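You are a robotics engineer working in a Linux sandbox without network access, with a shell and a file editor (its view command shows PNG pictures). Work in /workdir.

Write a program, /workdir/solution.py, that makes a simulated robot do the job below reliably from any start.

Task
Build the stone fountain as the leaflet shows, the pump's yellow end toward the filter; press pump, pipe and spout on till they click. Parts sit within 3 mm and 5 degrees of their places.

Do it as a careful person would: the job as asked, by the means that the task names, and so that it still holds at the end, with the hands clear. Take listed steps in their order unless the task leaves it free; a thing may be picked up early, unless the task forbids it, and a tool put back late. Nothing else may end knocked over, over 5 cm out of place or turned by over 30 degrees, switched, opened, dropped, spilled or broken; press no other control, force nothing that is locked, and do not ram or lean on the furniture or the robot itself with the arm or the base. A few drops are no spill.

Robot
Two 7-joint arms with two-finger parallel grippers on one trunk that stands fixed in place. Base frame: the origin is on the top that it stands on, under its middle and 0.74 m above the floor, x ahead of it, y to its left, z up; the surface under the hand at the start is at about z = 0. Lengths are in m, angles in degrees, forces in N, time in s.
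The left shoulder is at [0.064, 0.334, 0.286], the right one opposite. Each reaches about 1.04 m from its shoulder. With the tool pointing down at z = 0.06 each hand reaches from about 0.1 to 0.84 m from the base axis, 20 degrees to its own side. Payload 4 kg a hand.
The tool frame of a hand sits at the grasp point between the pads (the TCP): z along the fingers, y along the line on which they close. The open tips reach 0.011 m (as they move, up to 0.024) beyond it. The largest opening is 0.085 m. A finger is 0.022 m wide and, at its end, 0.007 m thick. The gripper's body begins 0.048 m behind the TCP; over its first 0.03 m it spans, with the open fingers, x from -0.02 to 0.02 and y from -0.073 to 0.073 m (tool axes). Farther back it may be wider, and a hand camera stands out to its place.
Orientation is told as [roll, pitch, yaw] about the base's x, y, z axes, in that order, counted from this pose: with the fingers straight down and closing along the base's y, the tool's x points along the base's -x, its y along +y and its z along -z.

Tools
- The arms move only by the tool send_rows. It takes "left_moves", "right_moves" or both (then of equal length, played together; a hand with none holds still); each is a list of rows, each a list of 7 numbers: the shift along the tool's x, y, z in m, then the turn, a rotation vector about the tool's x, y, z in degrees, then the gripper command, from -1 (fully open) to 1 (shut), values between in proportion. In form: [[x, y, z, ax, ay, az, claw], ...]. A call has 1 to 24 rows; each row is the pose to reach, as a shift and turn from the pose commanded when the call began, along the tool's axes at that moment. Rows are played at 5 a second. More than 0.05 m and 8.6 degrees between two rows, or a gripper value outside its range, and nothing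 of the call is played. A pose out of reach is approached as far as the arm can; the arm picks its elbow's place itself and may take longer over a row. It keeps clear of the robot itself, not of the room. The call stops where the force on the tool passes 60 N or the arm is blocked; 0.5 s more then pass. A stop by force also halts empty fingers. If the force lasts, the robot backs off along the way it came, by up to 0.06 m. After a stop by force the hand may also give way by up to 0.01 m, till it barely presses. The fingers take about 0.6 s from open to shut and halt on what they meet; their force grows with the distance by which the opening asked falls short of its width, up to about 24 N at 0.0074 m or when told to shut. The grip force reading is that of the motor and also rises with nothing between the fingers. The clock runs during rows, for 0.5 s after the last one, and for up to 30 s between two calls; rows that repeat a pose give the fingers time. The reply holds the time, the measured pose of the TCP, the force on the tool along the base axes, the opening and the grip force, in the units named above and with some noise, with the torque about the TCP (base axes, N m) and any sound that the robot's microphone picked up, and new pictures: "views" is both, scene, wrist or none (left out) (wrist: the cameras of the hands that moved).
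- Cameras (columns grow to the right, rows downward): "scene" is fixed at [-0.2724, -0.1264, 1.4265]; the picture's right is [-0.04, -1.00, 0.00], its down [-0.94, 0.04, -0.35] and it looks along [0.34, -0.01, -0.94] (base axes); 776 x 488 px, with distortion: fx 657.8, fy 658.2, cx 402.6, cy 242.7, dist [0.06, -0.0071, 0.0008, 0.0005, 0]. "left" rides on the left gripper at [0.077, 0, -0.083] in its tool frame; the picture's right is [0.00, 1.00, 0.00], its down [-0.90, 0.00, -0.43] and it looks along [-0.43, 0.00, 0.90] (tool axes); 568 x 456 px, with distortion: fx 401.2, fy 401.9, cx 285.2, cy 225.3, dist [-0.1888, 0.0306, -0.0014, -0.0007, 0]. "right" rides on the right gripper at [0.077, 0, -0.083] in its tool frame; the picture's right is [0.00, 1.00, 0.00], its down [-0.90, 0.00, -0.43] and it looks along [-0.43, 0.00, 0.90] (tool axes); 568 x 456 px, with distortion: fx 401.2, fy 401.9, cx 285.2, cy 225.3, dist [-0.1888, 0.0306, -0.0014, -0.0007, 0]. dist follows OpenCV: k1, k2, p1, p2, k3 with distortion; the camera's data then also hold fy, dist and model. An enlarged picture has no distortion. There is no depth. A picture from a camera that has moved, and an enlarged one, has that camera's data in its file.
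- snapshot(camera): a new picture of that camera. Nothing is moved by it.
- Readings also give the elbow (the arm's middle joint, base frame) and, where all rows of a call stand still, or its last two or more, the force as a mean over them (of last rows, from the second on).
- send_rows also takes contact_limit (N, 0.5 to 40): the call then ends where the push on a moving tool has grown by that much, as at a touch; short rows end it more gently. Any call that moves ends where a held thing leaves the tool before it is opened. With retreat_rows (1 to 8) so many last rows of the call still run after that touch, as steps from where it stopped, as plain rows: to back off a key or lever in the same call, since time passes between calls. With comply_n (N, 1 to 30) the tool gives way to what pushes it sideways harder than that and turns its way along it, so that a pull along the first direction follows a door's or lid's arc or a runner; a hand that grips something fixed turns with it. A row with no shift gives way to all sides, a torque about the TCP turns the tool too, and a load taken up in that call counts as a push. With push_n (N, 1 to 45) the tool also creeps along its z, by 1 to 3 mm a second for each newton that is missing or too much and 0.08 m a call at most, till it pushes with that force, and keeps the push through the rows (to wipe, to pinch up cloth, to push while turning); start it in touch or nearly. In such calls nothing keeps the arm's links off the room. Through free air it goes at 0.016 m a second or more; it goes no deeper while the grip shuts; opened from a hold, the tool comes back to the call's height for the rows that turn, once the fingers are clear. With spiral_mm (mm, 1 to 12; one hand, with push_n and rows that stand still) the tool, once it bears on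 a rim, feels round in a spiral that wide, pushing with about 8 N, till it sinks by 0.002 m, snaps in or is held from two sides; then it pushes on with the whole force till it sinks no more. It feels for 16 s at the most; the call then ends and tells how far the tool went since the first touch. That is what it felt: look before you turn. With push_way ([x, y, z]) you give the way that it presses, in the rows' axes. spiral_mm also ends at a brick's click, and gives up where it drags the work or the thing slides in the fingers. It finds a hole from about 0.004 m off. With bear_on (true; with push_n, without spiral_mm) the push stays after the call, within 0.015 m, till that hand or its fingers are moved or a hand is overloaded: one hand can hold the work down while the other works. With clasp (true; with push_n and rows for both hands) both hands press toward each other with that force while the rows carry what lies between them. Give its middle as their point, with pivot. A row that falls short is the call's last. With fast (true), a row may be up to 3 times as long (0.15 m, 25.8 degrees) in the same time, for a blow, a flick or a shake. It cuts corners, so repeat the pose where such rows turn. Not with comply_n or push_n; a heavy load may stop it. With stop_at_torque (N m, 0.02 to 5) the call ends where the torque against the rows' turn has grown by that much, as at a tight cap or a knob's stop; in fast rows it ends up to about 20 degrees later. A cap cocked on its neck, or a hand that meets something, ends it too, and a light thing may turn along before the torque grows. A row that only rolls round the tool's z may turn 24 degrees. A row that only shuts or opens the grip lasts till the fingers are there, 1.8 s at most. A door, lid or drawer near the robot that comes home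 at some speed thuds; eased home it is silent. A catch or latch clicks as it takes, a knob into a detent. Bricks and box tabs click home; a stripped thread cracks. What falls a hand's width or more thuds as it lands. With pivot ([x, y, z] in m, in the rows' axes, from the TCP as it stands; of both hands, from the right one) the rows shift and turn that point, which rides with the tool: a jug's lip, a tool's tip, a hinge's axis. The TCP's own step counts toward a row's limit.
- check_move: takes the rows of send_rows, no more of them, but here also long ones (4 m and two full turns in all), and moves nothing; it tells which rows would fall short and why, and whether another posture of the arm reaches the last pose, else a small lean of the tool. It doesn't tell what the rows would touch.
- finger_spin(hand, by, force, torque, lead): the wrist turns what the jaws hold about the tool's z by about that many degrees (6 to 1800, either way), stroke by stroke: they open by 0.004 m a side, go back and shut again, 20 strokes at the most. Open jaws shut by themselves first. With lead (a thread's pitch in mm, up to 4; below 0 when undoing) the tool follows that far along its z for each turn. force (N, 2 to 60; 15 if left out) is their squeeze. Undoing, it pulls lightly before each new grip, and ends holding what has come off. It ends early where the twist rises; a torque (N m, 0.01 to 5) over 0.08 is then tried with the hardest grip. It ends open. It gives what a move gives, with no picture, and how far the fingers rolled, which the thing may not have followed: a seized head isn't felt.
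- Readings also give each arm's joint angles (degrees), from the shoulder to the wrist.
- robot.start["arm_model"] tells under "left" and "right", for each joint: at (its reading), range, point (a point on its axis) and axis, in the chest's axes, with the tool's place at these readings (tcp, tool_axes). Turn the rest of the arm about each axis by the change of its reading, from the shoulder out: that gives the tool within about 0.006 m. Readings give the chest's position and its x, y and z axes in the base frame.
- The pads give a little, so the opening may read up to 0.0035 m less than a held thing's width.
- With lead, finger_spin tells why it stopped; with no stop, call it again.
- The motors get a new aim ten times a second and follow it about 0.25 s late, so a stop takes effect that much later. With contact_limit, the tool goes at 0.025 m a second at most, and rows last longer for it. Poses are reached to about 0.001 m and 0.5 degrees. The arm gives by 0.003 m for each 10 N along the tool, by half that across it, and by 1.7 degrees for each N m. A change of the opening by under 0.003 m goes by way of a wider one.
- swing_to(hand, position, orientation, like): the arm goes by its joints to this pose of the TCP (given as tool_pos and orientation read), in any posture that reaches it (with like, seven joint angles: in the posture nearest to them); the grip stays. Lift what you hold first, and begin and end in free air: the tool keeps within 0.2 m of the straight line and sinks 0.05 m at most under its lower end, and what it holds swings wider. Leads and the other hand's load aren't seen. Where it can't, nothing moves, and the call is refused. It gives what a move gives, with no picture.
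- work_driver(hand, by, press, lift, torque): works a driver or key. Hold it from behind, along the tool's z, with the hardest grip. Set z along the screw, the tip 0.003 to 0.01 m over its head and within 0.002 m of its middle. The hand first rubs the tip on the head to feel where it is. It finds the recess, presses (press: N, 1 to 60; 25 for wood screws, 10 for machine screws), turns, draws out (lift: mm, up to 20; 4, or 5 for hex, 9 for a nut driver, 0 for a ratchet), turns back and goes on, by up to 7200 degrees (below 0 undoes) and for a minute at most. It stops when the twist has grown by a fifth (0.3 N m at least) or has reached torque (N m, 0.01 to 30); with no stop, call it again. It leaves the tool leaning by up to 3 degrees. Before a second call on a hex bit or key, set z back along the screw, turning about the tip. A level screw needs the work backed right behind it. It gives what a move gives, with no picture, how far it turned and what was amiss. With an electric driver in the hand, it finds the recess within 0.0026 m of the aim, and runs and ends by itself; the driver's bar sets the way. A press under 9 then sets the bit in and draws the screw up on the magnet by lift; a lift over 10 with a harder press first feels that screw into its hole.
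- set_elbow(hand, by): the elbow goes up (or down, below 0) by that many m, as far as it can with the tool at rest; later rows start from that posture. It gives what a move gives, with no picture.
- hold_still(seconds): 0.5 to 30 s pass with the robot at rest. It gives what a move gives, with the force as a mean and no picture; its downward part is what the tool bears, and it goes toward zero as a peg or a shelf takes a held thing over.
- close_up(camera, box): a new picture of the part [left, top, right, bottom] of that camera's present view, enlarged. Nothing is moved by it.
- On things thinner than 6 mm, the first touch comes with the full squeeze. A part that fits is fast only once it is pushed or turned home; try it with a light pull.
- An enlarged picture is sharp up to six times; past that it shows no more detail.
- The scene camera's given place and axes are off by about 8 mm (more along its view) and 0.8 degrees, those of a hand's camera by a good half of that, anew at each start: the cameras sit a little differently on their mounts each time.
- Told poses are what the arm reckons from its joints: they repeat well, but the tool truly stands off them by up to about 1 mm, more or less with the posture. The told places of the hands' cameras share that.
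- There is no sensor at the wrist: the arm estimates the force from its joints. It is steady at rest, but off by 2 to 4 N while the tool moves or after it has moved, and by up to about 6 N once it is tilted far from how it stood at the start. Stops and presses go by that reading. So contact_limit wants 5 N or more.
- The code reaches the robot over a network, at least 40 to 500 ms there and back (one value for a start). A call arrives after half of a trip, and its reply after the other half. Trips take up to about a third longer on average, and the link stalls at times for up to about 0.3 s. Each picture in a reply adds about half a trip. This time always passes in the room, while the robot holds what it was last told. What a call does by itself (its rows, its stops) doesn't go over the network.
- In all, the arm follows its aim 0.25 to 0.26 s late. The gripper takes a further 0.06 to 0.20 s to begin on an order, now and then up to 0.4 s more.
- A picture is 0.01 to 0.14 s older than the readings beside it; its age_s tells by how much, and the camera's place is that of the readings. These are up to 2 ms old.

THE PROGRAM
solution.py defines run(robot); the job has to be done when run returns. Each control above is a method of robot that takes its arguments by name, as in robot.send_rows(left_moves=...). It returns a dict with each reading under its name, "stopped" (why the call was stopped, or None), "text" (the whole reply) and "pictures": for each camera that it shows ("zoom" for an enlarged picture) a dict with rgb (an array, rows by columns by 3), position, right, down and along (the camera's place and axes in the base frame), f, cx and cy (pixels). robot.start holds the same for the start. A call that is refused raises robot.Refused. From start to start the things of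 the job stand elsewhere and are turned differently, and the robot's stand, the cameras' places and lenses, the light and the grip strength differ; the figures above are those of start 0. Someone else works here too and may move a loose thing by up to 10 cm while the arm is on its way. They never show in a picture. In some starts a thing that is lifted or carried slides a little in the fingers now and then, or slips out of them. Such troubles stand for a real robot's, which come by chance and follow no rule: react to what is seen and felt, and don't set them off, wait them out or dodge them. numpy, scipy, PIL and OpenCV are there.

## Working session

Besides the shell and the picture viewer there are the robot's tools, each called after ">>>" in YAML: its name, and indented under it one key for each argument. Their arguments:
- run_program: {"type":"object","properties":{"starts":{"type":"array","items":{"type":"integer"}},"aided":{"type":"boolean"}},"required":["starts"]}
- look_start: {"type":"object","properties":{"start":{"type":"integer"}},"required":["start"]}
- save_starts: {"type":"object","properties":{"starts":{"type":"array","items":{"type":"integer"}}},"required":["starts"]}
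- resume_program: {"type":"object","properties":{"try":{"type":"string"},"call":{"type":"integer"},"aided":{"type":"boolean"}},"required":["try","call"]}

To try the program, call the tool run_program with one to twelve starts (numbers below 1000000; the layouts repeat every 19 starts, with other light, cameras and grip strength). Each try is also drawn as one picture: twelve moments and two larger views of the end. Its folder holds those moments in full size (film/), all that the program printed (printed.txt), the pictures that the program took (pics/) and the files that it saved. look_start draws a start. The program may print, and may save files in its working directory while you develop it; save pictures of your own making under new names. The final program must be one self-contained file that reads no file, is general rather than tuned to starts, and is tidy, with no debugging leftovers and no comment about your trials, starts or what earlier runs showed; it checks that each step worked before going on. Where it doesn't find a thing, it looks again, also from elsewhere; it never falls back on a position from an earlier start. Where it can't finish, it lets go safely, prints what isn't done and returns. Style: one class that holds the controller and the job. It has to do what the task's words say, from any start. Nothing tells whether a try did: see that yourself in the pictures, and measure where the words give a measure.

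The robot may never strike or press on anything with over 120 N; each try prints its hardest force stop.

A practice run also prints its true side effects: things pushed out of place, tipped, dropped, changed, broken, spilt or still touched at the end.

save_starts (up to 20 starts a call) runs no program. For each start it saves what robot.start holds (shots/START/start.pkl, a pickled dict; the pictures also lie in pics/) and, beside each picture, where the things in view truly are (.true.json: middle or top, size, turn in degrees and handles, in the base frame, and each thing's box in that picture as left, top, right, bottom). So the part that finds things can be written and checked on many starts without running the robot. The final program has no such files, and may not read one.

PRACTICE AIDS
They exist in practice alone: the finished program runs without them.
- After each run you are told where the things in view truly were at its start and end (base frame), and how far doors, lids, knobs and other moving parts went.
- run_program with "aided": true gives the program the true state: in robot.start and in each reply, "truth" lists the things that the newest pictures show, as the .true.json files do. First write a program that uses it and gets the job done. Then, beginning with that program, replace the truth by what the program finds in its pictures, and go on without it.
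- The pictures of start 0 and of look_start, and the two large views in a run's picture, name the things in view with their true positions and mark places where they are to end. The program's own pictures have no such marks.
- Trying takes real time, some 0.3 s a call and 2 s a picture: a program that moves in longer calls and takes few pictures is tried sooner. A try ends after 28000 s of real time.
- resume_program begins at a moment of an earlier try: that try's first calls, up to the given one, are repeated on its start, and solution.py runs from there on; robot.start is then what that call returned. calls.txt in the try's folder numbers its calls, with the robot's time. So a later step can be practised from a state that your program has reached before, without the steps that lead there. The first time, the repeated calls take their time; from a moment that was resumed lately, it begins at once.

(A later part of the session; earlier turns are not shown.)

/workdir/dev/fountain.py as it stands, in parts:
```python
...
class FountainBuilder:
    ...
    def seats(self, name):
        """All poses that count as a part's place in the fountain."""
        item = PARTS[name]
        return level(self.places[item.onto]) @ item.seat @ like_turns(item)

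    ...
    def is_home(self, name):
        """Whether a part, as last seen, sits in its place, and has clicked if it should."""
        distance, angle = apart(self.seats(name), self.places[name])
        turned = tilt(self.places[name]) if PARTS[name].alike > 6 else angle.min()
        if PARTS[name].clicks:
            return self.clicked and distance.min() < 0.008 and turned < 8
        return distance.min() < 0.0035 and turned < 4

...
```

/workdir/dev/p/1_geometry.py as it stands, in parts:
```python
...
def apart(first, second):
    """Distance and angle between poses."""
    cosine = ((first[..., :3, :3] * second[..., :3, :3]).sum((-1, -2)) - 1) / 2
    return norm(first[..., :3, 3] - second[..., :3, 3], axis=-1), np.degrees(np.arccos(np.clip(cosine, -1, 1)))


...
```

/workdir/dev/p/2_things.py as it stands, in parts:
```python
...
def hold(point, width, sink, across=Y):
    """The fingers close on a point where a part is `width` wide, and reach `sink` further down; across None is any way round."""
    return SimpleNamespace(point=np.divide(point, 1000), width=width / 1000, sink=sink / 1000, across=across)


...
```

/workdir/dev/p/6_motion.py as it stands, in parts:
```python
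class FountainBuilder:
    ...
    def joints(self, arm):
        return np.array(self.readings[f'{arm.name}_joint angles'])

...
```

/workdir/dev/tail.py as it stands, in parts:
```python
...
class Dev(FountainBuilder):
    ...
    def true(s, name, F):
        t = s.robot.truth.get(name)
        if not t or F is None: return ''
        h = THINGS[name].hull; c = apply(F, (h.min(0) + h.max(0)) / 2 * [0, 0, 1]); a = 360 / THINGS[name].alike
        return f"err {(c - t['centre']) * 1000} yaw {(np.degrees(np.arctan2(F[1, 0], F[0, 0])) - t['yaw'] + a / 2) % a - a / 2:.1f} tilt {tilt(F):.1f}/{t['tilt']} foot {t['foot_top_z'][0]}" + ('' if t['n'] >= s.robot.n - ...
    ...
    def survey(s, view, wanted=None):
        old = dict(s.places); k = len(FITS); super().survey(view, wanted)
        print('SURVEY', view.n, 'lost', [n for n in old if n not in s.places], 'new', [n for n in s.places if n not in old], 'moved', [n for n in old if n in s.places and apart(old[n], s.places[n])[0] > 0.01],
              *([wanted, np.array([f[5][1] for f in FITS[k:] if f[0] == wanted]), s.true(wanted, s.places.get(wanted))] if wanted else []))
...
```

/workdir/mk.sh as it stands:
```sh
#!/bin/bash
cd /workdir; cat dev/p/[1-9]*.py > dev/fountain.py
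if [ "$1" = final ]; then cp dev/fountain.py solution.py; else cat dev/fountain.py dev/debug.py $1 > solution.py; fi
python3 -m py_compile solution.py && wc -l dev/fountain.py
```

```bash
cd /workdir && cat dev/p/6_*.py dev/p/7_*.py
```

```text
class FountainBuilder:
    """Controls the two arms and does the job. A step that fails raises RuntimeError and is taken again."""

    def __init__(self, robot):
        self.robot, self.readings = robot, robot.start
        self.random = np.random.default_rng(0)
        self.arms = [self.new_arm('left'), self.new_arm('right')]
        self.places = {'mast': pose(), 'unseen': pose(), 'wall': pose(0.6 * X), 'side': pose(-0.55 * Y)}
        self.built, self.fallen, self.last_seen = ['basin'], set(), {}
        self.table_tint = {}
        self.clicked, self.setbacks = False, 0

    def new_arm(self, name):
        arm = upright_arm(self.readings['arm_model'][name], self.readings['chest position'])
        arm.name, arm.width, arm.parked = name, OPEN, False
        arm.load = arm.grip = arm.hold = None
        arm.aim = self.tool(arm)
        arm.lens = self.readings['pictures'][name]
        arm.mount = inv(arm.aim) @ camera_pose(arm.lens)
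        return arm

    # Readings and room to move

    def tool(self, arm):
        axes = Rotation.from_euler('xyz', self.readings[f'{arm.name}_orientation'], degrees=True).as_matrix()
        return pose(self.readings[f'{arm.name}_tool_pos'], axes @ TOOL_DOWN)

    def joints(self, arm):
        return np.array(self.readings[f'{arm.name}_joint angles'])

    def opening(self, arm):
        return self.readings[f'{arm.name}_opening']

    def other(self, arm):
        return self.arms[arm is self.arms[0]]

    def balls(self, arm, joints, width, laden=False):
        """Centres for each posture, and radii, of the balls round an arm, its hand and, if laden, its load."""
        frames, hand = link_frames(arm, joints), hand_balls(width)
        if laden and arm.load:
            load = THINGS[arm.load]
            points = apply(arm.grip, np.vstack([load.inside[:40], load.hull[::len(load.hull) // 30]]))
            hand = np.vstack([hand, np.column_stack([points, np.zeros(len(points))])])
        centres = [apply(frames[:, link], [[*arm.points[0, :2], height]]) for link, height, _ in ARM_BALLS]
        centres.append(apply(frames[:, 6] @ arm.tool, hand[:, :3]))
        return np.concatenate(centres, 1), np.append([radius for *_, radius in ARM_BALLS], hand[:, 3])

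    def gaps(self, arm, joints, width, skip=None, laden=False, others=None):
        """For each posture, how far each moving ball is from the room, the other arm and the arm's own root."""
        centres, radii = self.balls(arm, joints, width, laden)
        other = self.other(arm)
        far_centres, far_radii = self.balls(other, self.joints(other) if others is None else others, OPEN)
        big = far_radii > 0.015
        gap = (norm(centres[:, :, None] - far_centres[:, big], axis=3) - far_radii[big]).min(2)
        gap[:, 10:] = np.minimum(gap[:, 10:], (norm(centres[:, 10:, None] - centres[:, None, :6], axis=3) - radii[:6]).min(2))
        gap = np.minimum(gap, centres[..., 2]) - radii
        for name, frame in self.places.items():
            if name != skip:
                margin = 0 if THINGS[name].colours or name == 'mast' else 0.012
                gap = np.minimum(gap, clearance(THINGS[name].shape, apply(inv(frame), centres), radii + margin))
        gap[:, :10] -= 0.015
        return gap[:, 4:]

    def stances(self, arm, targets, rise, width, skip=None):
        """For each tool pose, the cost of coming down onto it and the best posture to begin in."""
        costs, tops = np.full(len(targets), np.inf), np.zeros((len(targets), 7))
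        index, top = postures(arm, above(targets, rise))
        joints, cost = top, (top[:, 2] / 90) ** 2 + (top[:, 4] / 110) ** 4 + np.abs(top - self.joints(arm)).max(1) / 200
        for height in np.linspace(rise, 0, 3 if rise else 1):
            if len(index):
                joints, there = follow(arm, joints, above(targets[index], height), 3)
                room = joint_room(arm, joints)
                gaps = self.gaps(arm, joints, width, skip, others=PARKED)
                cost = cost + shortfall(room, 25) + 20 * shortfall(room, 11) + 0.4 * shortfall(np.abs(joints[:, 5]), 15)
                cost = cost + 0.7 * shortfall(gaps, 0.02).sum(1)
                good = there & (room > 3) & (gaps.min(1) > 0)
                index, top, joints, cost = index[good], top[good], joints[good], cost[good]
        for k in np.argsort(-cost):
            costs[index[k]], tops[index[k]] = cost[k], top[k]
        return costs, tops

    def can_reach(self, arm, target, width, skip=None, margin=0.0):
        """Whether the tool can go from where it is straight to a pose."""
        joints, start = [self.joints(arm)], self.tool(arm)
        change = inv(start) @ target
        change = np.append(change[:3, 3], Rotation.from_matrix(change[:3, :3]).as_rotvec())
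        for share in (0.25, 0.5, 0.75, 1):
            joints, there = follow(arm, joints, start @ nudge(share * change))
            if not there[0] or joint_room(arm, joints)[0] < 2 or self.gaps(arm, joints, width, skip, True).min() < margin:
                return False
        return True

    # Moves

    def note(self, reply):
        self.readings = reply
        self.clicked |= 'snap' in str(reply.get('heard', ''))
        return reply['stopped']

    def move(self, arm, target, step=0.02, rest=0, **options):
        """Moves the tool along a straight line; returns why it was stopped, if it was."""
        change = inv(arm.aim) @ target
        row = np.append(change[:3, 3], Rotation.from_matrix(change[:3, :3]).as_rotvec(degrees=True))
        count = int(np.clip(np.ceil(max(norm(row[:3]) / step, norm(row[3:]) / 6)), 1, 24 - rest))
        rows = [[*(row * min(k / count, 1)).tolist(), 1 - 2 * arm.width / OPEN] for k in range(1, count + rest + 1)]
        stopped = self.note(self.robot.send_rows(**{f'{arm.name}_moves': rows}, **options))
        arm.aim, arm.parked = self.tool(arm) if stopped or 'push_n' in options else target, False
        return stopped

    def set_fingers(self, arm, width):
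        arm.width = float(min(width, OPEN))
        self.move(arm, arm.aim, rest=1)

    def swing(self, arm, start, goal):
        """Goes straight from one posture to another, in several swings where the tool's path is too curved for one."""
        path = tool_poses(arm, np.linspace(start, goal, 20))
        places = path[:, :3, 3]
        if (norm(places - np.linspace(places[0], places[-1], 20), axis=1).max() > 0.15
                or places[:, 2].min() < places[[0, -1], 2].min() - 0.03):
            self.swing(arm, start, (start + goal) / 2)
            self.swing(arm, (start + goal) / 2, goal)
            return
        angles = Rotation.from_matrix(path[-1, :3, :3] @ TOOL_DOWN).as_euler('xyz', degrees=True)
        stopped = self.note(self.robot.swing_to(hand=arm.name, position=places[-1].tolist(), orientation=angles.tolist(),
                                                like=goal.tolist()))
        arm.aim, arm.parked = self.tool(arm) if stopped else path[-1], False
        self.check_load(arm)
        if stopped:
            raise RuntimeError(f'the {arm.name} arm was stopped on its way')

    def way_cost(self, arm, way):
        """The cost of a chain of postures: for its length, for coming near things, and for carrying a part high or over them."""
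        joints = np.vstack([np.linspace(a, b, int(np.abs(a - b).max() / 2.5) + 3) for a, b in zip(way, way[1:])])
        gaps, places = self.gaps(arm, joints, arm.width, laden=True).min(1), tool_poses(arm, joints)[:, :3, 3]
        run = np.append(0, norm(np.diff(places, axis=0), axis=1).cumsum())
        wanted = np.minimum(np.minimum(gaps[0] + 0.2 * run, gaps[-1] + 0.2 * (run[-1] - run)), 0.025)
        if (gaps < np.minimum(wanted - 0.004, 0.005)).any():
            return np.inf
        cost = ((wanted - gaps).max() / 0.005) ** 2 + np.abs(np.diff(way, axis=0)).max(1).sum() / 100 + 0.2 * len(way)
        if arm.load:
            below = [clearance(THINGS[name].shape, apply(inv(frame), places * [1, 1, 0]), 0) < 0.045
                     for name, frame in self.places.items() if name not in self.built[1:]]
            cost += np.diff(run) @ (40 * places[1:, 2] + 8 * np.any(below, 0)[1:])
        return cost

    def travel(self, arm, goal):
        """Takes the arm to a posture by the best of a number of ways, with ever wider detours while none is clear."""
        start = self.joints(arm)
        best = np.array([start, goal]) if not arm.load else route(arm, start, goal, (0, 0), 0, np.zeros(3))
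        least = self.way_cost(arm, best)
        for attempt in range(200):
            if least < (attempt - 25 * bool(arm.load)) / 2 + 3:
                break
            lifts = self.random.uniform(0.01, min(0.08 + attempt / 400, 0.3), 2) * (self.random.random(2) < 0.6)
            way = route(arm, start, goal, lifts, self.random.random(), self.random.normal(0, 0.01 + attempt / 1200, 3))
            cost = self.way_cost(arm, way)
            if cost < least:
                least, best = cost, way
        if np.isinf(least):
            raise RuntimeError(f'the {arm.name} arm has no clear way')
        for a, b in zip(best, best[1:]):
            self.swing(arm, a, b)

    def park(self, arm):
        if not arm.parked:
            self.travel(arm, PARKED)
            if arm.width < OPEN and not arm.load:
                self.set_fingers(arm, OPEN)
            arm.parked = True

    def check_load(self, arm):
        """Raises if the fingers have closed further than the part that they should hold allows."""
        if arm.load and self.opening(arm) < max(arm.width + 0.0012, arm.hold.width / 2):
            name, arm.load = arm.load, None
            self.lose(name, self.tool(arm))
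            raise RuntimeError(f'the {name} is not between the fingers')

    def lose(self, name, frame):
        """Notes that a part lies somehow, perhaps near this pose."""
        self.places.pop(name, None)
        self.fallen.add(name)
        self.last_seen[name] = frame[:3, 3]

    # Looking

    def outlook(self, arm=None, tool=None):
        """A view without a new picture: where a hand's camera at a tool pose, or the scene camera, looks and what is in its way."""
        lens = arm.lens if arm else self.robot.start['pictures']['scene']
        view = SimpleNamespace(pose=tool @ arm.mount if arm else camera_pose(lens), f=lens['f'], rgb=lens['rgb'],
                               centre=np.array([lens['cx'], lens['cy']]), bulge=lens.get('dist', [0])[0])
        view.hiding = [(THINGS[name].shape, frame) for name, frame in self.places.items() if name not in ROOM]
        if arm:
            view.hiding.append((finger_shape(self.opening(arm)), tool))
            if arm.load:
                view.hiding.append((THINGS[arm.load].shape, tool @ arm.grip))
        centres, radii = zip(*(self.balls(each, self.joints(each), OPEN) for each in self.arms))
        centres, radii = np.hstack(centres)[0], np.hstack(radii)
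        far = norm(centres - view.pose[:3, 3], axis=1) > 0.2
        view.balls = centres[far], radii[far]
        return view

    def look(self, arm=None, around=None):
        """An undistorted view from a hand's camera, or from the scene camera; enlarged on points if they are given."""
        view, camera = (self.outlook(arm, self.tool(arm)), arm.name) if arm else (self.outlook(), 'scene')
        size = np.array(view.rgb.shape[1::-1])
        middle = half = size / 2
        if around is not None:
            flat = np.clip((project(view, around) - view.centre) / view.f, -1, 1)
            pixels = np.clip(flat * (1 + 0.9 * view.bulge * (flat ** 2).sum(1, keepdims=True)) * view.f + view.centre, 0, size)
            half = half * np.clip((np.ptp(pixels, axis=0) / size).max(), 0.3, 1)
            middle = np.clip((pixels.min(0) + pixels.max(0)) / 2, half, size - half)
        box = [round(value) for value in (*(middle - half), *(middle + half))]
        picture = self.robot.close_up(camera=camera, box=box)['pictures']['zoom']
        view.f, view.centre = picture['f'], np.array([picture['cx'], picture['cy']]) - 0.5
        view.rgb = cv2.GaussianBlur(picture['rgb'].astype(np.float32), (0, 0), 0.7)
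        self.balance(view, camera)
        return view

    def balance(self, view, camera):
        """Gives the view its colours relative to the table's, which is the commonest colour where the table is in sight."""
        logs = np.log(view.rgb + 8)
        tint = np.dstack([logs[..., 0] - logs[..., 1], logs[..., 2] - logs[..., 1], logs[..., 1]])
        pixels = np.array(list(product(range(4, tint.shape[1], 12), range(4, tint.shape[0], 12))))
        points = ground(view, pixels, 0)
        points = points[(np.abs(points[:, :2] - [0.28, -0.05]) < [0.3, 0.5]).all(1)]
        samples = at_points(view, tint, points[visible(view, points)])
        if camera not in self.table_tint:
            crowd = (norm(samples[:, None, :2] - samples[:, :2], axis=2) < 0.03).sum(1)
            self.table_tint[camera] = samples[crowd.argmax()]
        samples = samples[norm(samples[:, :2] - self.table_tint[camera][:2], axis=1) < 0.07]
        if len(samples) > 150:
            self.table_tint[camera] = np.median(samples, 0)
        view.tint = tint - self.table_tint[camera]

    def calibrate(self, arm, views):
        """Finds from the open fingers' pads how the hand's camera sits on its mount, and corrects its views."""
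        pads = pad_shape()
        local = [SimpleNamespace(**{**vars(view), 'pose': arm.mount, 'hiding': [], 'balls': (np.zeros((0, 3)), 0)}) for view in views]
        seen, _ = best_of(fit(pads, up(shift), local, pose(), [4] * 3 + [0.35] * 3) for shift in (-0.014, -0.007, 0, 0.007, 0.014))
        seen, support = fit(pads, pose(seen[:3, 3]), local, pose(), [1] * 3 + [0.5] * 3)
        if support > 0.65:
            change = inv(arm.mount) @ inv(seen) @ arm.mount
            arm.mount = arm.mount @ change
            for view in views:
                view.pose = view.pose @ change
        return support > 0.65

    def is_vacant(self, name, frame):
        """Whether a thing could be at this pose: within the work area, and where nothing else is."""
        points, (x, y) = apply(frame, THINGS[name].inside), frame[:2, 3]
        return (-0.08 < x < 0.8 and -0.85 < y < 0.62
                and all(norm(arm.points[0, :2] - (x, y)) > 0.055 for arm in self.arms)
                and all((clearance(THINGS[other].shape, apply(inv(place), points), 0) < 0).mean() < 0.15
                        for other, place in self.places.items() if other not in (name, 'side', 'pipe')))

    def spot(self, name, view):
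        """The pose and score of a thing whose place is not known, from the patch of its colour that fits it best."""
        item, guesses = THINGS[name], []
        for patch in patches(view, item.colours):
            frames, misses = match_patch(item, view, patch, turn(Z, np.arange(0, 180 / item.alike, 7.5)), 0)
            guess = frames[misses.argmin()]
            if misses.min() < 0.3 and self.is_vacant(name, guess) and in_sight(view, item, guess):
                guesses += list(guess @ half_hidden_turns(name))
        return measure(item, [view], guesses, RESTING)

    def survey(self, view, wanted=None, turns=np.eye(4)[None]):
        """Brings the places of the loose things up to date with a view; a thing that has gone from its place is forgotten."""
        names = ['basin', 'stand', *PARTS]
        for name in names:
            item, known = THINGS[name], self.places.get(name)
            if known is not None and (name == wanted or (name not in self.built and in_sight(view, item, known))):
                frame, score = measure(item, [view], known @ turns if name == wanted else [known], RESTING)
                self.places[name], self.last_seen[name] = slid(item, known, frame), known[:3, 3]
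                if score < (0.3 if name in self.fallen else 0.55 if name == wanted else 0.45):
                    del self.places[name]
        found = {name: self.spot(name, view) for name in names if name not in (*self.places, *self.fallen, 'pipe')}
        for name, (frame, score) in sorted(found.items(), key=lambda each: -each[1][1]):
            if score > 0.6 and self.is_vacant(name, frame):
                self.places[name] = level(frame * [[1], [1], [0], [1]])
        if 'stand' in self.places and 'pipe' not in (*self.places, *self.fallen):
            standing = up(0.012) @ self.places['stand']
            if measure(THINGS['pipe'], [view], [standing], RESTING)[1] > 0.58:
                self.places['pipe'] = standing

    def overviews(self):
        """Yields views from one lookout after another, each of which has been surveyed."""
        for arm, lookout in product(sorted(self.arms, key=lambda arm: arm.parked), LOOKOUTS[[1, 2, 0, 3]]):
            self.park(self.other(arm))
            self.travel(arm, lookout)
            view = self.look(arm)
            self.survey(view)
            yield view

    def look_from_sides(self, arm, tool, points, own=None, count=2):
        """Enlarged views of points, from places round a tool pose that lie far apart and show them best."""
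        shifts = np.array([shift for shift in rings((0.02, 0), (0.04, 0), (0.06, 0), sides=8)
                           if self.can_reach(arm, pose(shift) @ tool, arm.width, margin=0.008)])
        if not len(shifts):
            raise RuntimeError('there is no room to look from')
        worth = np.array([visible(self.outlook(arm, pose(shift) @ tool), points, own).mean() for shift in shifts])
        picks = np.array(list(product(range(len(shifts)), repeat=count)))
        spacing = norm(shifts[picks] - shifts[np.roll(picks, 1, 1)], axis=2).min(1)
        views = []
        for shift in shifts[picks[(worth[picks].sum(1) + 9 * np.minimum(spacing, 0.09) - 2 * spacing).argmax()]]:
            self.carry(arm, pose(shift) @ tool)
            views.append(self.look(arm, np.vstack([points + offset for offset in rings((0.012, 0), sides=4)])))
        return views

    def strays(self, name, view):
        """Places on the table where a view shows a part's colours and no known thing accounts for them."""
        item, found = PARTS[name], []
        mask = coloured(view, *item.colours)[::2, ::2]
        points = ground(view, 2 * np.argwhere(mask)[:, ::-1], 0.005)
        view = SimpleNamespace(**{**vars(view), 'hiding': view.hiding + [(THINGS['mast'].shape, pose())]})
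        mask[mask] = visible(view, points) & (points[:, 0] < self.places['wall'][0, 3])
        labels, count = ndimage.label(ndimage.binary_opening(mask, np.ones((2, 2))))
        for number in range(1, count + 1):
            patch = labels == number
            place = ground(view, 2 * np.argwhere(patch)[:, ::-1], 0.01).mean(0)
            area = patch.sum() * (2 * norm(place - view.pose[:3, 3]) / view.f) ** 2
            border = ndimage.binary_dilation(patch, iterations=4) & ~patch
            if area > 0.25 * np.sort(np.ptp(item.hull, axis=0))[1:].prod() and coloured(view, TABLE)[::2, ::2][border].mean() > 0.2:
                found.append(place)
        return found

    def examine(self, name, spot):
        """Looks down on a spot from three sides for a part that may lie there in any way; returns whether it does."""
        tools = np.array([pose((*spot[:2], height), turn(Z, yaw) @ TOOL_DOWN @ turn(Y, 25)) @ pose(-0.08 * X)
                          for yaw, height in product(range(0, 360, 20), (0.24, 0.3))])
        tools = np.vstack([pose(shift) @ tools for shift in [np.zeros(3), *rings((0.08, 0), sides=4)]])
        options = [(arm, *self.stances(arm, tools, 0, OPEN)) for arm in self.arms]
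        toll = 40 * norm(tools[:, :3, 3] - np.tile(tools[:36:2, :3, 3].repeat(2, 0), (5, 1)), axis=1)
        arm, costs, tops = min(options, key=lambda option: (option[1] + toll).min() + option[0].parked)
        if np.isinf(costs.min()):
            return False
        self.park(self.other(arm))
        self.travel(arm, tops[(costs + toll).argmin()])
        radius = 0.15 if name == 'cover' else 0.1
        views = self.look_from_sides(arm, arm.aim, rings((radius, 0.03), (0.05, 0.03), sides=16) + spot * [1, 1, 0], count=3)
        frame, score = find_fallen(name, views, spot)
        if score > 0.5:
            self.places[name] = frame
        return score > 0.5

    def locate(self, name):
        """Makes sure that a part's place is known: looks where it was last seen, in the basin and all over the table."""
        def suspects():
            for arm in self.arms:
                if not arm.parked:
                    view = self.look(arm)
                    self.survey(view)
                    yield from self.strays(name, view)
            if name in self.fallen:
                basin, last = self.places['basin'][:3, 3], self.last_seen[name]
                yield from [basin, last] if norm((basin - last)[:2]) < 0.13 else [last, basin]
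            for view in self.overviews():
                yield from self.strays(name, view)
            yield from (self.places[each][:3, 3] for each in ('basin', 'cover') if each in self.places)

        tried, spots = [], suspects()
        while name not in self.places:
            spot = next(spots, None)
            if spot is None:
                raise RuntimeError(f'the {name} is not to be found')
            if name not in self.places and all(norm((spot - each)[:2]) > 0.05 for each in tried):
                tried.append(spot)
                self.examine(name, spot)

    def get_ready(self):
        """Calibrates the hands' cameras, finds the leaflet and the table's end, and takes stock of the things."""
        views = []
        for arm in self.arms[::-1]:
            self.park(self.other(arm))
            own = []
            for lookout in LOOKOUTS:
                self.travel(arm, lookout)
                own.append(self.look(arm))
                if len(own) >= 3 and self.calibrate(arm, own):
                    break
            else:
                raise RuntimeError(f'the {arm.name} camera does not show its fingers')
            views += own
        self.take_stock(views)
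        views = self.overviews()
        while not {'basin', *PARTS} <= set(self.places) and next(views, None):
            pass
        if 'basin' not in self.places:
            raise RuntimeError('the basin is not to be seen')

    def take_stock(self, views):
        leaflet = find_leaflet(views)
        if leaflet is None:
            raise RuntimeError('the leaflet is not to be seen')
        del self.places['unseen']
        table = np.vstack([ground(view, np.argwhere(ndimage.binary_erosion(coloured(view, TABLE), iterations=4))[::20, ::-1], 0)
                           for view in views])
        self.places.update(leaflet=leaflet, wall=pose((leaflet[0, 3] + 0.11) * X), side=pose(np.percentile(table[:, 1], 0.2) * Y))
        for view in views:
            view.hiding += [(THINGS[name].shape, frame) for name, frame in self.places.items() if name not in ROOM]
            self.survey(view)
```

```bash
cd /workdir && cat dev/p/8_*.py; cat dev/tail.py dev/debug.py
```

```text
    # Planning

    def seats(self, name):
        """All poses that count as a part's place in the fountain."""
        item = PARTS[name]
        return level(self.places[item.onto]) @ item.seat @ like_turns(item)

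    def rise(self, name, frame):
        """How far above a pose of a part the hand is clear of what guides the part there."""
        item = PARTS[name]
        offset = apply(inv(self.seats(name)[0]) @ frame, item.middle) - item.middle
        return max(item.entry + 0.035 - offset[2] if norm(offset[:2]) < 0.012 else 0, 0.03)

    def rests(self, name, attitude):
        """Poses of a part in an attitude, just above free spots of the table."""
        item = PARTS[name]
        spots = self.random.uniform((0.16, -0.5, 0.02), (0.5, 0.4, 0.02), (400, 3))
        radius = norm(item.hull - item.middle, axis=1).max() + 0.02
        room = np.min([clearance(THINGS[other].shape, apply(inv(frame), spots), radius)
                       for other, frame in self.places.items() if other != name], 0)
        room[np.abs(spots[:, 1] - self.places['basin'][1, 3]) > 0.5 - radius] = -1
        frames = np.array([pose(spot, turn(Z, self.random.uniform(0, 360)) @ attitude) @ pose(-item.middle)
                           for spot in spots[np.argsort(-room)[:20]].repeat(3, 0)])
        frames[:, 2, 3] += 0.002 - apply(frames, item.hull)[..., 2].min(1)
        return frames

    def transfers(self, name, frame, targets, leans):
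        """Ways to take a part at a pose and bring it to one of the targets, the cheapest first."""
        item, found = PARTS[name], []
        frames = [frame, upended(item, frame)] if item.reversible and tilt(frame) > 45 else [frame]
        for arm, (rank, place), frame in product(self.arms, enumerate(item.holds), frames):
            tools, width = grips(item, place, frame), place.width + PLAY
            ends = targets[:, None] @ inv(frame) @ tools
            costs = awkwardness(ends, leans) + awkwardness(tools, ANY_LEAN) + 3 * rank
            costs += self.random.uniform(0, 0.2 + self.setbacks / 2, len(tools))
            likely = cheapest(costs.min(0, initial=np.inf), 100)
            if not len(likely):
                continue
            pick_costs, tops = self.stances(arm, tools[likely], max(self.rise(name, frame), HOVER), width, name)
            costs = costs[:, likely] + pick_costs
            end, pick = np.unravel_index(cheapest((costs + self.random.uniform(0, 1, costs.shape)).ravel(), 200), costs.shape)
            if len(end):
                end_costs, end_tops = self.stances(arm, ends[end, likely[pick]], self.rise(name, targets[0]), width, name)
                costs = costs[end, pick] + end_costs + np.abs(end_tops - tops[pick]).max(1) / 100
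                found += [SimpleNamespace(cost=costs[k], arm=arm, hold=place, frame=frame, tool=tools[likely[pick[k]]],
                                          joints=tops[pick[k]], target=targets[end[k]]) for k in cheapest(costs, 30)]
        return sorted(found, key=lambda each: each.cost)

    def itinerary(self, name, frame, stops):
        """The first leg of the best way to bring a part to its seat with so many stops on the table, or None."""
        item, plans = PARTS[name], []
        if not stops:
            return next(iter(self.transfers(name, frame, self.seats(name), item.leans)), None)
        attitudes = [each for each in item.attitudes[name == 'pipe':] if tilt(each) < tilt(frame) + 45]
        if 'stone' in name and tilt(frame) > 90:
            attitudes = [turn(Y, 65), turn(Y, -65)] + attitudes
        for attitude in attitudes:
            legs = self.transfers(name, frame, self.rests(name, attitude), ANY_LEAN)
            for leg in sorted({leg.target.tobytes(): leg for leg in legs[::-1]}.values(), key=lambda leg: leg.cost)[:4]:
                # What is put down leaning by less than 70 degrees falls flat.
                settled = level(leg.target * [[1], [1], [0], [1]]) if tilt(attitude) < 70 else up(-0.002) @ leg.target
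                onward = self.itinerary(name, settled, stops - 1)
                if onward:
                    leg.cost += onward.cost
                    plans.append(leg)
                    if onward.cost < 12 * stops:
                        return leg
        return min(plans, key=lambda plan: plan.cost, default=None)

    def plan(self, name):
        """Which hand takes a part and how, and whether it brings it to its seat or first to a better place for a new grip."""
        plans = []
        for stops in range(4):
            plan = self.itinerary(name, self.places[name], stops)
            if plan:
                plan.direct = not stops
                plans.append(plan)
            if len(plans) > 1 or (plans and plans[0].cost < 18 * (stops + 1)):
                break
        if not plans:
            self.lose(name, self.places[name])
            raise RuntimeError(f'no hand can take the {name} and put it in')
        return min(plans, key=lambda plan: plan.cost)

    # Taking a part

    def approach(self, name, plan):
        """Brings a hand down round a part, looking at each stage; raises if the part is not where the plan has it."""
        arm, tool, width = plan.arm, plan.tool, plan.hold.width + PLAY
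        self.places[name] = plan.frame
        self.park(self.other(arm))
        self.travel(arm, plan.joints)
        for height in (0.03, 0, None):
            self.survey(self.look(arm), name, half_hidden_turns(name) if height else yaws([0]))
            if name not in self.places:
                self.lose(name, plan.frame)
                raise RuntimeError(f'the {name} has gone from its place')
            planned, tool = tool, self.places[name] @ inv(plan.frame) @ plan.tool
            if height is None:
                break
            if apart(planned, tool)[0] > 0.015 or not self.can_reach(arm, tool, width, name, margin=-0.002):
                raise RuntimeError(f'the {name} is not where the hand went')
            arm.width = width
            self.move(arm, above(tool, height), rest=1, contact_limit=10)
        if apart(self.tool(arm), tool)[0] > 0.004:
            raise RuntimeError(f'the fingers are not round the {name}')

    def pick(self, name, plan):
        arm = plan.arm
        self.approach(name, plan)
        frame = self.places.pop(name)
        arm.grip, arm.hold, self.clicked = inv(self.tool(arm)) @ frame, plan.hold, False
        self.set_fingers(arm, plan.hold.width - PARTS[name].squeeze)
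        arm.load = name
        self.check_load(arm)
        if self.carry(arm, up(self.rise(name, frame)) @ arm.aim):
            raise RuntimeError(f'the {name} does not come up')
        self.measure_load(arm)

    def measure_load(self, arm):
        """Sees how the part sits in the fingers now."""
        item, tool = PARTS[arm.load], self.tool(arm)
        guess = tool @ arm.grip
        view = self.look(arm, apply(guess, block(item.hull.min(0) - 0.006, item.hull.max(0) + 0.006)))
        about = pose(apply(guess, arm.hold.point), tool[:3, :3])
        frame, support = fit(item.shape, guess, [view], about, (1, 1, 1, 0.5, 1, 1.5))
        for spread in (4, 1, 4, 1, 6, 3), (7, 2, 7, 3, 15, 5):
            moved, moved_support = fit(item.shape, guess, [view], about, spread)
            if moved_support > support + 0.04:
                frame, support = moved, moved_support
        if support < 0.35:
            raise RuntimeError(f'the {arm.load} sits askew in the fingers')
        arm.grip = inv(tool) @ frame

    def carry(self, arm, target, **options):
        stopped = self.move(arm, target, step=0.015, rest=1, **options)
        self.check_load(arm)
        return stopped

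    # Putting a part in

    def go_over(self, arm, name, grip, width, targets, leans):
        """Travels to above one of these poses for a part; returns which one the arm chose."""
        tools = targets @ inv(grip)
        costs, tops = self.stances(arm, tools, self.rise(name, targets[0]), width + PLAY, name)
        costs = costs + awkwardness(tools, leans)
        if np.isinf(costs.min()):
            raise RuntimeError(f'the {name} cannot be put there as it is held')
        self.travel(arm, tops[costs.argmin()])
        return costs.argmin()

    def sight(self, arm, name, tool):
        """Measures the thing that a part goes onto, from two sides of the tool pose that will put it there."""
        item = PARTS[name]
        base, known = THINGS[item.onto], self.places[item.onto]
        size = {'basin': 0.03, 'pump': 0.025, 'pipe': 0.009}[item.onto]
        mouth = apply(known @ item.seat, rings((size, item.entry), sides=24))
        views = self.look_from_sides(arm, up(item.entry + 0.025) @ tool, mouth, base.shape)
        about, turning = pose(mouth.mean(0)), 0.01 if base.alike > 2 else 2.5
        frame, support = fit(base.shape, known, views, about, (3, 3, 2, 0.2, 0.2, turning))
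        if support < 0.4:
            raise RuntimeError(f'the {item.onto} is not where it was')
        for each in self.built:
            self.places[each] = level(frame @ inv(known) @ about) @ inv(about) @ self.places[each]

    def lower(self, arm, tool):
        """Goes down gently to a tool pose, or till the load bears; returns how far above it the hand is."""
        for _ in range(4):
            height = self.tool(arm)[2, 3]
            if not self.carry(arm, up(-0.002) @ tool, contact_limit=8) or self.tool(arm)[2, 3] > height - 0.001:
                break
            if self.tool(arm)[2, 3] < tool[2, 3] + 0.002:
                break
        return self.tool(arm)[2, 3] - tool[2, 3]

    def slip_on(self, arm, item, seat):
        """Lines the held part up over its seat, lowers it, and presses it on if it is to click; returns whether it is home."""
        self.carry(arm, up(item.entry + 0.018) @ seat @ inv(arm.grip))
        self.measure_load(arm)
        home, trim = seat @ inv(arm.grip), np.zeros(3)
        for height in (0.011, 0.007, 0.003):
            wanted = up(item.entry + height) @ home
            if self.carry(arm, pose(trim) @ wanted, contact_limit=8):
                return False
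            trim += 0.8 * (wanted - self.tool(arm))[:3, 3]
        if item.clicks:
            arm.width = arm.hold.width - 0.008
        height = self.lower(arm, pose(trim * [1, 1, 0]) @ home)
        if height > item.entry - 0.003:
            self.move(arm, arm.aim, rest=2, push_n=8, spiral_mm=3, push_way=(-arm.aim[2, :3]).tolist())
            height = self.lower(arm, up(home[2, 3] - arm.aim[2, 3]) @ arm.aim)
        for force in (12, 20):
            if item.clicks and not self.clicked and height < 0.005:
                self.carry(arm, up(-0.008) @ arm.aim, contact_limit=force)
        return self.clicked if item.clicks else height < max(0.004, item.entry - 0.025)

    def insert(self, arm, name):
        item = PARTS[name]
        choice = self.go_over(arm, name, arm.grip, arm.hold.width, self.seats(name), item.leans)
        for _ in range(3):
            self.measure_load(arm)
            if name != 'cover':
                self.sight(arm, name, self.seats(name)[choice] @ inv(arm.grip))
            if self.slip_on(arm, item, self.seats(name)[choice]):
                return self.let_go(arm)
            self.carry(arm, up(self.rise(name, self.tool(arm) @ arm.grip)) @ arm.aim)
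        raise RuntimeError(f'the {name} does not go home')

    def set_down(self, arm, targets):
        choice = self.go_over(arm, arm.load, arm.grip, arm.hold.width, targets, ANY_LEAN)
        self.measure_load(arm)
        self.carry(arm, up(0.012) @ targets[choice] @ inv(arm.grip))
        self.carry(arm, up(-0.0015) @ targets[choice] @ inv(arm.grip), contact_limit=8)
        self.let_go(arm)

    def let_go(self, arm):
        """Opens the fingers, draws the hand back, and sees whether the part has stayed as it was put."""
        name, item, frame, arm.load = arm.load, PARTS[arm.load], self.tool(arm) @ arm.grip, None
        self.set_fingers(arm, arm.hold.width + PLAY)
        if 'stone' in name and 30 < tilt(frame) < 150:
            self.move(arm, arm.aim @ up(-0.05), step=0.005)
        self.move(arm, up(0.04) @ arm.aim, step=0.01)
        arm.width = OPEN
        self.move(arm, up(0.03) @ arm.aim, rest=2)
        view = self.look(arm, apply(frame, block(item.hull.min(0) - 0.01, item.hull.max(0) + 0.01)))
        self.places[name], support = fit(item.shape, frame, [view], pose(apply(frame, item.middle)), (2, 2, 1, 1, 1, 4))
        if support < 0.35:
            self.lose(name, frame)

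    def is_home(self, name):
        """Whether a part, as last seen, sits in its place, and has clicked if it should."""
        distance, angle = apart(self.seats(name), self.places[name])
        turned = tilt(self.places[name]) if PARTS[name].alike > 6 else angle.min()
        if PARTS[name].clicks:
            return self.clicked and distance.min() < 0.008 and turned < 8
        return distance.min() < 0.0035 and turned < 4

    # The job

    def recover(self):
        """Gets the hands empty and clear of things after a setback."""
        for arm in self.arms:
            if not arm.load and arm.width < OPEN:
                self.set_fingers(arm, arm.width + PLAY)
            over_basin = apart(self.places['basin'], self.tool(arm) * [[1], [1], [0], [1]])[0] < 0.12
            height = (0.22 if over_basin else 0.05 if arm.load else 0.15) - self.tool(arm)[2, 3]
            for share in (1, 0.6, 0.3):
                if height > 0.005 and (share < 0.5 or self.can_reach(arm, up(share * height) @ arm.aim, arm.width, 'pipe', -0.003)):
                    self.carry(arm, up(share * height) @ arm.aim)
                    break
            if arm.load:
                self.set_down(arm, np.vstack([self.rests(arm.load, each) for each in PARTS[arm.load].attitudes[arm.load == 'pipe':]]))
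            if arm.width < OPEN:
                self.set_fingers(arm, OPEN)

    def advance(self, name):
        """Takes a part one step toward its place."""
        plan = self.plan(name)
        arm = plan.arm
        if name == 'cover' and plan.direct:
            # The cover hides the pipe from the hand that carries it, so that hand looks first.
            grip = inv(plan.tool) @ plan.frame
            self.park(self.other(arm))
            choice = self.go_over(arm, name, grip, plan.hold.width, self.seats(name), PARTS[name].leans)
            self.sight(arm, name, self.seats(name)[choice] @ inv(grip))
        self.pick(name, plan)
        if plan.direct:
            self.insert(arm, name)
        else:
            self.set_down(arm, plan.target[None])

    def put_in(self, name):
        self.setbacks, self.clicked = 0, False
        for _ in range(14):
            try:
                if self.setbacks:
                    self.recover()
                self.locate(name)
                if self.is_home(name):
                    self.places[name] = self.seats(name)[0]
                    self.built.append(name)
                    return
                self.advance(name)
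            except (RuntimeError, self.robot.Refused) as setback:
                self.setbacks += 1
                print(f'setback: {setback}')
        raise RuntimeError(f'the {name} could not be put in')

    def build(self):
        self.get_ready()
        for name in PARTS:
            self.put_in(name)
        for arm in self.arms:
            self.park(arm)


def run(robot):
    FountainBuilder(robot).build()
_fit = fit
FITS = []
def fit(shape, guess, views, about, spread):
    r = _fit(shape, guess, views, about, spread)
    name = next((n for n, t in THINGS.items() if t.shape is shape), 'pads')
    FITS.append((name, guess, [getattr(v, 'n', 0) for v in views], about, spread, r)); return r
class Dev(FountainBuilder):
    def look(s, arm=None, around=None):
        v = super().look(arm, around); v.n = s.robot.n
        names = {id(t.shape): n for n, t in THINGS.items()}
        s.views[v.n] = (v, dict(why=traceback.extract_stack()[-2].name, hiding=[(names.get(id(sh), sh), F) for sh, F in v.hiding], table=s.table_tint[arm.name if arm else 'scene'],
                                truth={k: t for k, t in s.robot.truth.items() if t['n'] == v.n}, tool=s.tool(arm) if arm else None))
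        return v
    def true(s, name, F):
        t = s.robot.truth.get(name)
        if not t or F is None: return ''
        h = THINGS[name].hull; c = apply(F, (h.min(0) + h.max(0)) / 2 * [0, 0, 1]); a = 360 / THINGS[name].alike
        return f"err {(c - t['centre']) * 1000} yaw {(np.degrees(np.arctan2(F[1, 0], F[0, 0])) - t['yaw'] + a / 2) % a - a / 2:.1f} tilt {tilt(F):.1f}/{t['tilt']} foot {t['foot_top_z'][0]}" + ('' if t['n'] >= s.robot.n - 1 else ' (old)')
    def plan(s, name, *a):
        t = time.process_time(); p = super().plan(name, *a); print('PLAN', name, p.arm.name, f'cost {p.cost:.1f} lean {lean_of(p.tool):.0f}', p.joints.round(), f'{time.process_time() - t:.1f}s'); return p
    def survey(s, view, wanted=None):
        old = dict(s.places); k = len(FITS); super().survey(view, wanted)
        print('SURVEY', view.n, 'lost', [n for n in old if n not in s.places], 'new', [n for n in s.places if n not in old], 'moved', [n for n in old if n in s.places and apart(old[n], s.places[n])[0] > 0.01],
              *([wanted, np.array([f[5][1] for f in FITS[k:] if f[0] == wanted]), s.true(wanted, s.places.get(wanted))] if wanted else []))
    def measure_load(s, arm):
        g = arm.grip; k = len(FITS); n = arm.load
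        try: return super().measure_load(arm)
        finally: print('LOAD', s.robot.n, n, np.array([f[5][1] for f in FITS[k:]]), 'change', short(inv(g) @ arm.grip), s.true(n, s.tool(arm) @ arm.grip))
    def sight(s, arm, name, *a):
        o = PARTS[name].onto; old = s.places[o]
        try: return super().sight(arm, name, *a)
        finally: print('SIGHT', s.robot.n, o, f'{FITS[-1][5][1]:.2f}', 'change', (s.places[o] - old)[:3, 3] * 1000, s.true(o, s.places[o]))
    def calibrate(s, arm, views):
        r = super().calibrate(arm, views); print('CAL', arm.name, f'{FITS[-1][5][1]:.2f}', short(arm.mount)); return r
def run(robot):
    import sys
    out = sys.stdout; sys.stdout = open('log.txt', 'w', buffering=1); tap = Tap(robot); b = Dev(tap); b.views = {}
    try: b.build()
    except Exception: print('EXC', traceback.format_exc()[-700:])
    finally:
        sys.stdout = out
        pickle.dump(({n: dict(d, pose=v.pose, f=v.f, centre=v.centre, balls=v.balls) for n, (v, d) in b.views.items()}, FITS), open('views.pkl', 'wb'))
        print('built', len(b.built) - 1, f'cpu {time.process_time():.0f}', *[l.strip()[:110] for l in open('log.txt') if l[0].islower() or 'Error' in l][:8], sep='; ')


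# ---- development wrapper: records every call
import pickle, time, traceback
np.set_printoptions(precision=2, suppress=True, linewidth=200)
NAMES = {'fountain basin': 'basin', 'filter block': 'filter', 'basin cover': 'cover', 'large black stone': 'black stone', 'red stone': 'red stone', 'green stone': 'green stone',
         'small white stone': 'white stone', 'cordless pump': 'pump', 'copper pipe': 'pipe', 'copper spout': 'spout', 'leaflet': 'leaflet', 'peg stand': 'stand'}
class Tap:
    def __init__(s, robot):
        s.r = robot; s.start = robot.start; s.Refused = robot.Refused; s.n = 0; s.truth = {}; s.f = open('calls.pkl', 'wb'); s.keep('start', {}, robot.start); s.t = 0
    def keep(s, name, kw, r):
        if isinstance(r, dict):
            for t in r.get('truth') or []: s.truth[NAMES.get(t['name'], t['name'])] = dict(t, n=s.n)
            r = dict(r, pictures={k: dict(p, rgb=cv2.imencode('.png', p['rgb'])[1]) for k, p in (r.get('pictures') or {}).items()})
        pickle.dump((name, kw, r), s.f); s.f.flush()
    def __getattr__(s, name):
        def call(**kw):
            s.n += 1
            try: r = getattr(s.r, name)(**kw)
            except s.r.Refused as e:
                print(f'  [{s.n}] {name} REFUSED', e); s.keep(name, kw, str(e)); raise
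            s.keep(name, kw, r)
            if 'time' in r and 'left_tool_pos' in r:
                h = kw.get('hand') or ('left' if 'left_moves' in kw else 'right')
                opt = {k: v for k, v in kw.items() if k not in ('hand', 'position', 'orientation', 'like', 'left_moves', 'right_moves')}
                ex = f"dq {np.abs(np.subtract(kw['like'], r[h + '_joint angles'])).max():.0f} q {np.round(r[h + '_joint angles']).astype(int)}" if name == 'swing_to' else ''
                more = {k: v for k, v in r.items() if not k.startswith(('left', 'right', 'chest', 'stopped')) and k not in ('text', 'time', 'pictures', 'truth')}
                print(f"  [{s.n}] t{r['time']:.0f} {name[:5]} {h[0]} {np.multiply(r[h + '_tool_pos'], 1000)} F{r[h + '_contact_force']} o{r[h + '_opening'] * 1000:.1f}/{r[h + '_finger_force']:.0f}", opt or '', ex, (r['stopped'] or '')[:110], more or '')
            return r
        return call
def short(F): return f"{F[:3, 3] * 1000} {Rotation.from_matrix(F[:3, :3]).as_euler('xyz', degrees=True)}"
```

```bash
cd /workdir; cat show.py; cat dev/fake.py; cat dev/t_plan.py
```

```text
"""show.py RUN [view numbers | why-names] : sheet of views with the best fit of each thing."""
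import sys,glob; sys.path.insert(0,'/workdir/dev')
from fake import *
V,F=views(glob.glob('/workdir/runs/*'+sys.argv[1])[0]); A=sys.argv[2:]; ims=[]; L=[]
for n,v in V.items():
    if not [a for a in A if a[0]!='-'] or str(n) in A or v.why in A:
        best={}
        for name,g,ns,ab,sp,r in F:
            if n in ns and name!='pads' and r[1]>best.get(name,(0,0.3))[1]: best[name]=r
        ims.append(draw(v,[] if '-raw' in A else [(THINGS[k].shape,r[0]) for k,r in best.items()],0.75)); L.append(f'{n} {v.why}')
c=min(len(ims),2) if len(ims)<3 else 3 if len(ims)<7 else 4 if len(ims)<13 else 6
sheet(ims,cols=c,w=min(568,1440//c),labels=L)
"""Kinematic stand-in for the robot (no pictures) to test planning offline."""
import sys,pickle,json; sys.path.insert(0,'/workdir/dev')
from fountain import *
NAMES = {'fountain basin': 'basin', 'filter block': 'filter', 'basin cover': 'cover', 'large black stone': 'black stone', 'red stone': 'red stone', 'green stone': 'green stone',
         'small white stone': 'white stone', 'cordless pump': 'pump', 'copper pipe': 'pipe', 'copper spout': 'spout', 'leaflet': 'leaflet', 'peg stand': 'stand'}
np.set_printoptions(precision=2, suppress=True, linewidth=200)
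def short(F): return f"{F[:3, 3] * 1000} {Rotation.from_matrix(F[:3, :3]).as_euler('xyz', degrees=True)}"
def tpose(t): return pose([*t['centre'][:2],t['foot_top_z'][0]],turn(Z,t['yaw']))
def truth(s):
    T={}
    for k in (s%19,s%19+19,s%19+38):
        for t in json.load(open(f'/workdir/shots/{k}/pics/000_scene.true.json'))['things']:
            if t['name'] in NAMES and (t['name']!='leaflet' or t['centre'][1]<0.3): T[NAMES[t['name']]]=tpose(t)
    return T
def draw(view, items, gamma=0.7):
    im = (255 * (view.rgb / 255).clip(0,1) ** gamma).astype('u1').copy()
    for shape,frame in items:
        p, n = outline(shape, frame, view)
        for u in project(view, p): cv2.circle(im, tuple(np.round(u * 16).astype(int).tolist()), 14, (255, 0, 255), -1, cv2.LINE_AA, 4)
    return im
def sheet(ims, f='/workdir/pics/a.png', cols=4, w=372, labels=None):
    ims = [cv2.resize(i, None, fx=w/i.shape[1], fy=w/i.shape[1], interpolation=cv2.INTER_AREA) for i in ims]
    for i,l in zip(ims,labels or []): cv2.putText(i,str(l),(3,14),0,0.45,(255,255,0),1)
    h = max(i.shape[0] for i in ims); w = max(i.shape[1] for i in ims); M = np.zeros((h * -(-len(ims) // cols), w * cols, 3), 'u1')
    for k, i in enumerate(ims): M[k // cols * h:k // cols * h + i.shape[0], k % cols * w:k % cols * w + i.shape[1]] = i
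    cv2.imwrite(f, M[..., ::-1])
class Fake:
    class Refused(Exception): pass
    def __init__(s,n):
        s.start=pickle.load(open(f'/workdir/shots/{n}/start.pkl','rb')); s.st={k:v for k,v in s.start.items() if k!='pictures'}
        s.arms={h:upright_arm(s.start['arm_model'][h],s.start['chest position']) for h in('left','right')}; s.swings=0; s.room=99
    def set(s,h,q):
        T=tool_poses(s.arms[h],q)[0]; s.st=dict(s.st); s.st[h+'_joint angles']=list(q); s.st[h+'_tool_pos']=T[:3,3]; s.st[h+'_orientation']=Rotation.from_matrix(T[:3,:3]@TOOL_DOWN).as_euler('xyz',degrees=True); s.room=min(s.room,joint_room(s.arms[h],np.array(q))); return s.st
    def swing_to(s,hand,position,orientation,like):
        s.swings+=1; s.st['time']+=1+np.abs(np.subtract(like,s.st[hand+'_joint angles'])).max()/20; return s.set(hand,like)
    def send_rows(s,left_moves=None,right_moves=None,**kw):
        h='left' if left_moves else 'right'; q=np.array([s.st[h+'_joint angles']]); T=tool_poses(s.arms[h],q)[0]
        for r in left_moves or right_moves: q=follow(s.arms[h],q,T@nudge(np.r_[r[:3],np.radians(r[3:6])]))[0]; s.st['time']+=.2
        s.st[h+'_opening']=(1-r[6])/2*OPEN or 0.05
        return s.set(h,q[0])
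def calls(d):
    f=open(d+'/calls.pkl','rb'); out=[]
    while True:
        try: n,kw,r=pickle.load(f)
        except EOFError: return out
        if isinstance(r,dict):
            for p in r['pictures'].values(): p['rgb']=cv2.imdecode(p['rgb'],1)
        out.append((n,kw,r))
def views(d):
    C=calls(d); V,F=pickle.load(open(d+'/views.pkl','rb')); out={}
    for n,v in V.items():
        v=SimpleNamespace(**v); v.n=n; v.rgb=cv2.GaussianBlur(C[n][2]['pictures']['zoom']['rgb'].astype('f4'),(0,0),.7); l=np.log(v.rgb+8)
        v.tint=np.dstack([l[...,0]-l[...,1],l[...,2]-l[...,1],l[...,1]])-v.table; v.hiding=[(THINGS[s].shape if isinstance(s,str) else s,P) for s,P in v.hiding]; out[n]=v
    return out,F
import sys; sys.path.insert(0,'dev')
from fake import *
import time
def setup(s,upto=None):
    P=truth(s); b=FountainBuilder(Fake(s)); del b.places['unseen']; b.places.update(P)
    b.places.update(wall=pose((P['leaflet'][0,3]+0.11)*X), side=pose((P['basin'][1,3]-0.59)*Y))
    for a in b.arms: b.readings=b.robot.set(a.name,PARKED); a.aim=b.tool(a)
    for k in list(PARTS)[:list(PARTS).index(upto) if upto else 0]: b.places[k]=b.seats(k)[0]; b.built.append(k)
    return b
def say(b,n):
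    t=time.time()
    try: p=b.plan(n); return p,f"{n[:4]} {p.arm.name[0]}{p.cost:.0f}@{lean_of(p.tool):.0f}w{p.hold.width*1000:.0f}{'' if p.direct else '>%.0f'%tilt(p.target)}({time.time()-t:.0f}s)"
    except RuntimeError: return None,f'{n[:4].upper()}({time.time()-t:.0f}s)'
if __name__=='__main__':
  for s in range(9):
    b=setup(s); o=[]
    for n,item in PARTS.items():
        o.append(say(b,n)[1]); b.places[n]=b.seats(n)[0]; b.built.append(n)
    print(s,*o)
```

```bash
cd /workdir && python3 - <<'E'
s=open('dev/tail.py').read()
s=s.replace("def survey(s, view, wanted=None):","def survey(s, view, wanted=None, *a):").replace("super().survey(view, wanted)","super().survey(view, wanted, *a)")
s=s.replace("p.joints.round(), f'{time","'direct' if p.direct else 'staged', f'w{p.hold.width*1000:.0f}', p.joints.round(), f'{time")
s=s.replace("    def calibrate(s, arm, views):","""    def is_home(s, name):
        r = super().is_home(name); d, a = apart(s.seats(name), s.places[name]); print('HOME', name, r, f'{d.min()*1000:.1f}mm {a.min():.1f}deg', s.true(name, s.places[name])); return r
    def examine(s, name, spot):
        r = super().examine(name, spot); print('EXAMINE', s.robot.n, name, spot, r, s.true(name, s.places.get(name))); return r
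    def calibrate(s, arm, views):""")
open('dev/tail.py','w').write(s)
E
./mk.sh dev/tail.py
```

```text
1434 dev/fountain.py
```

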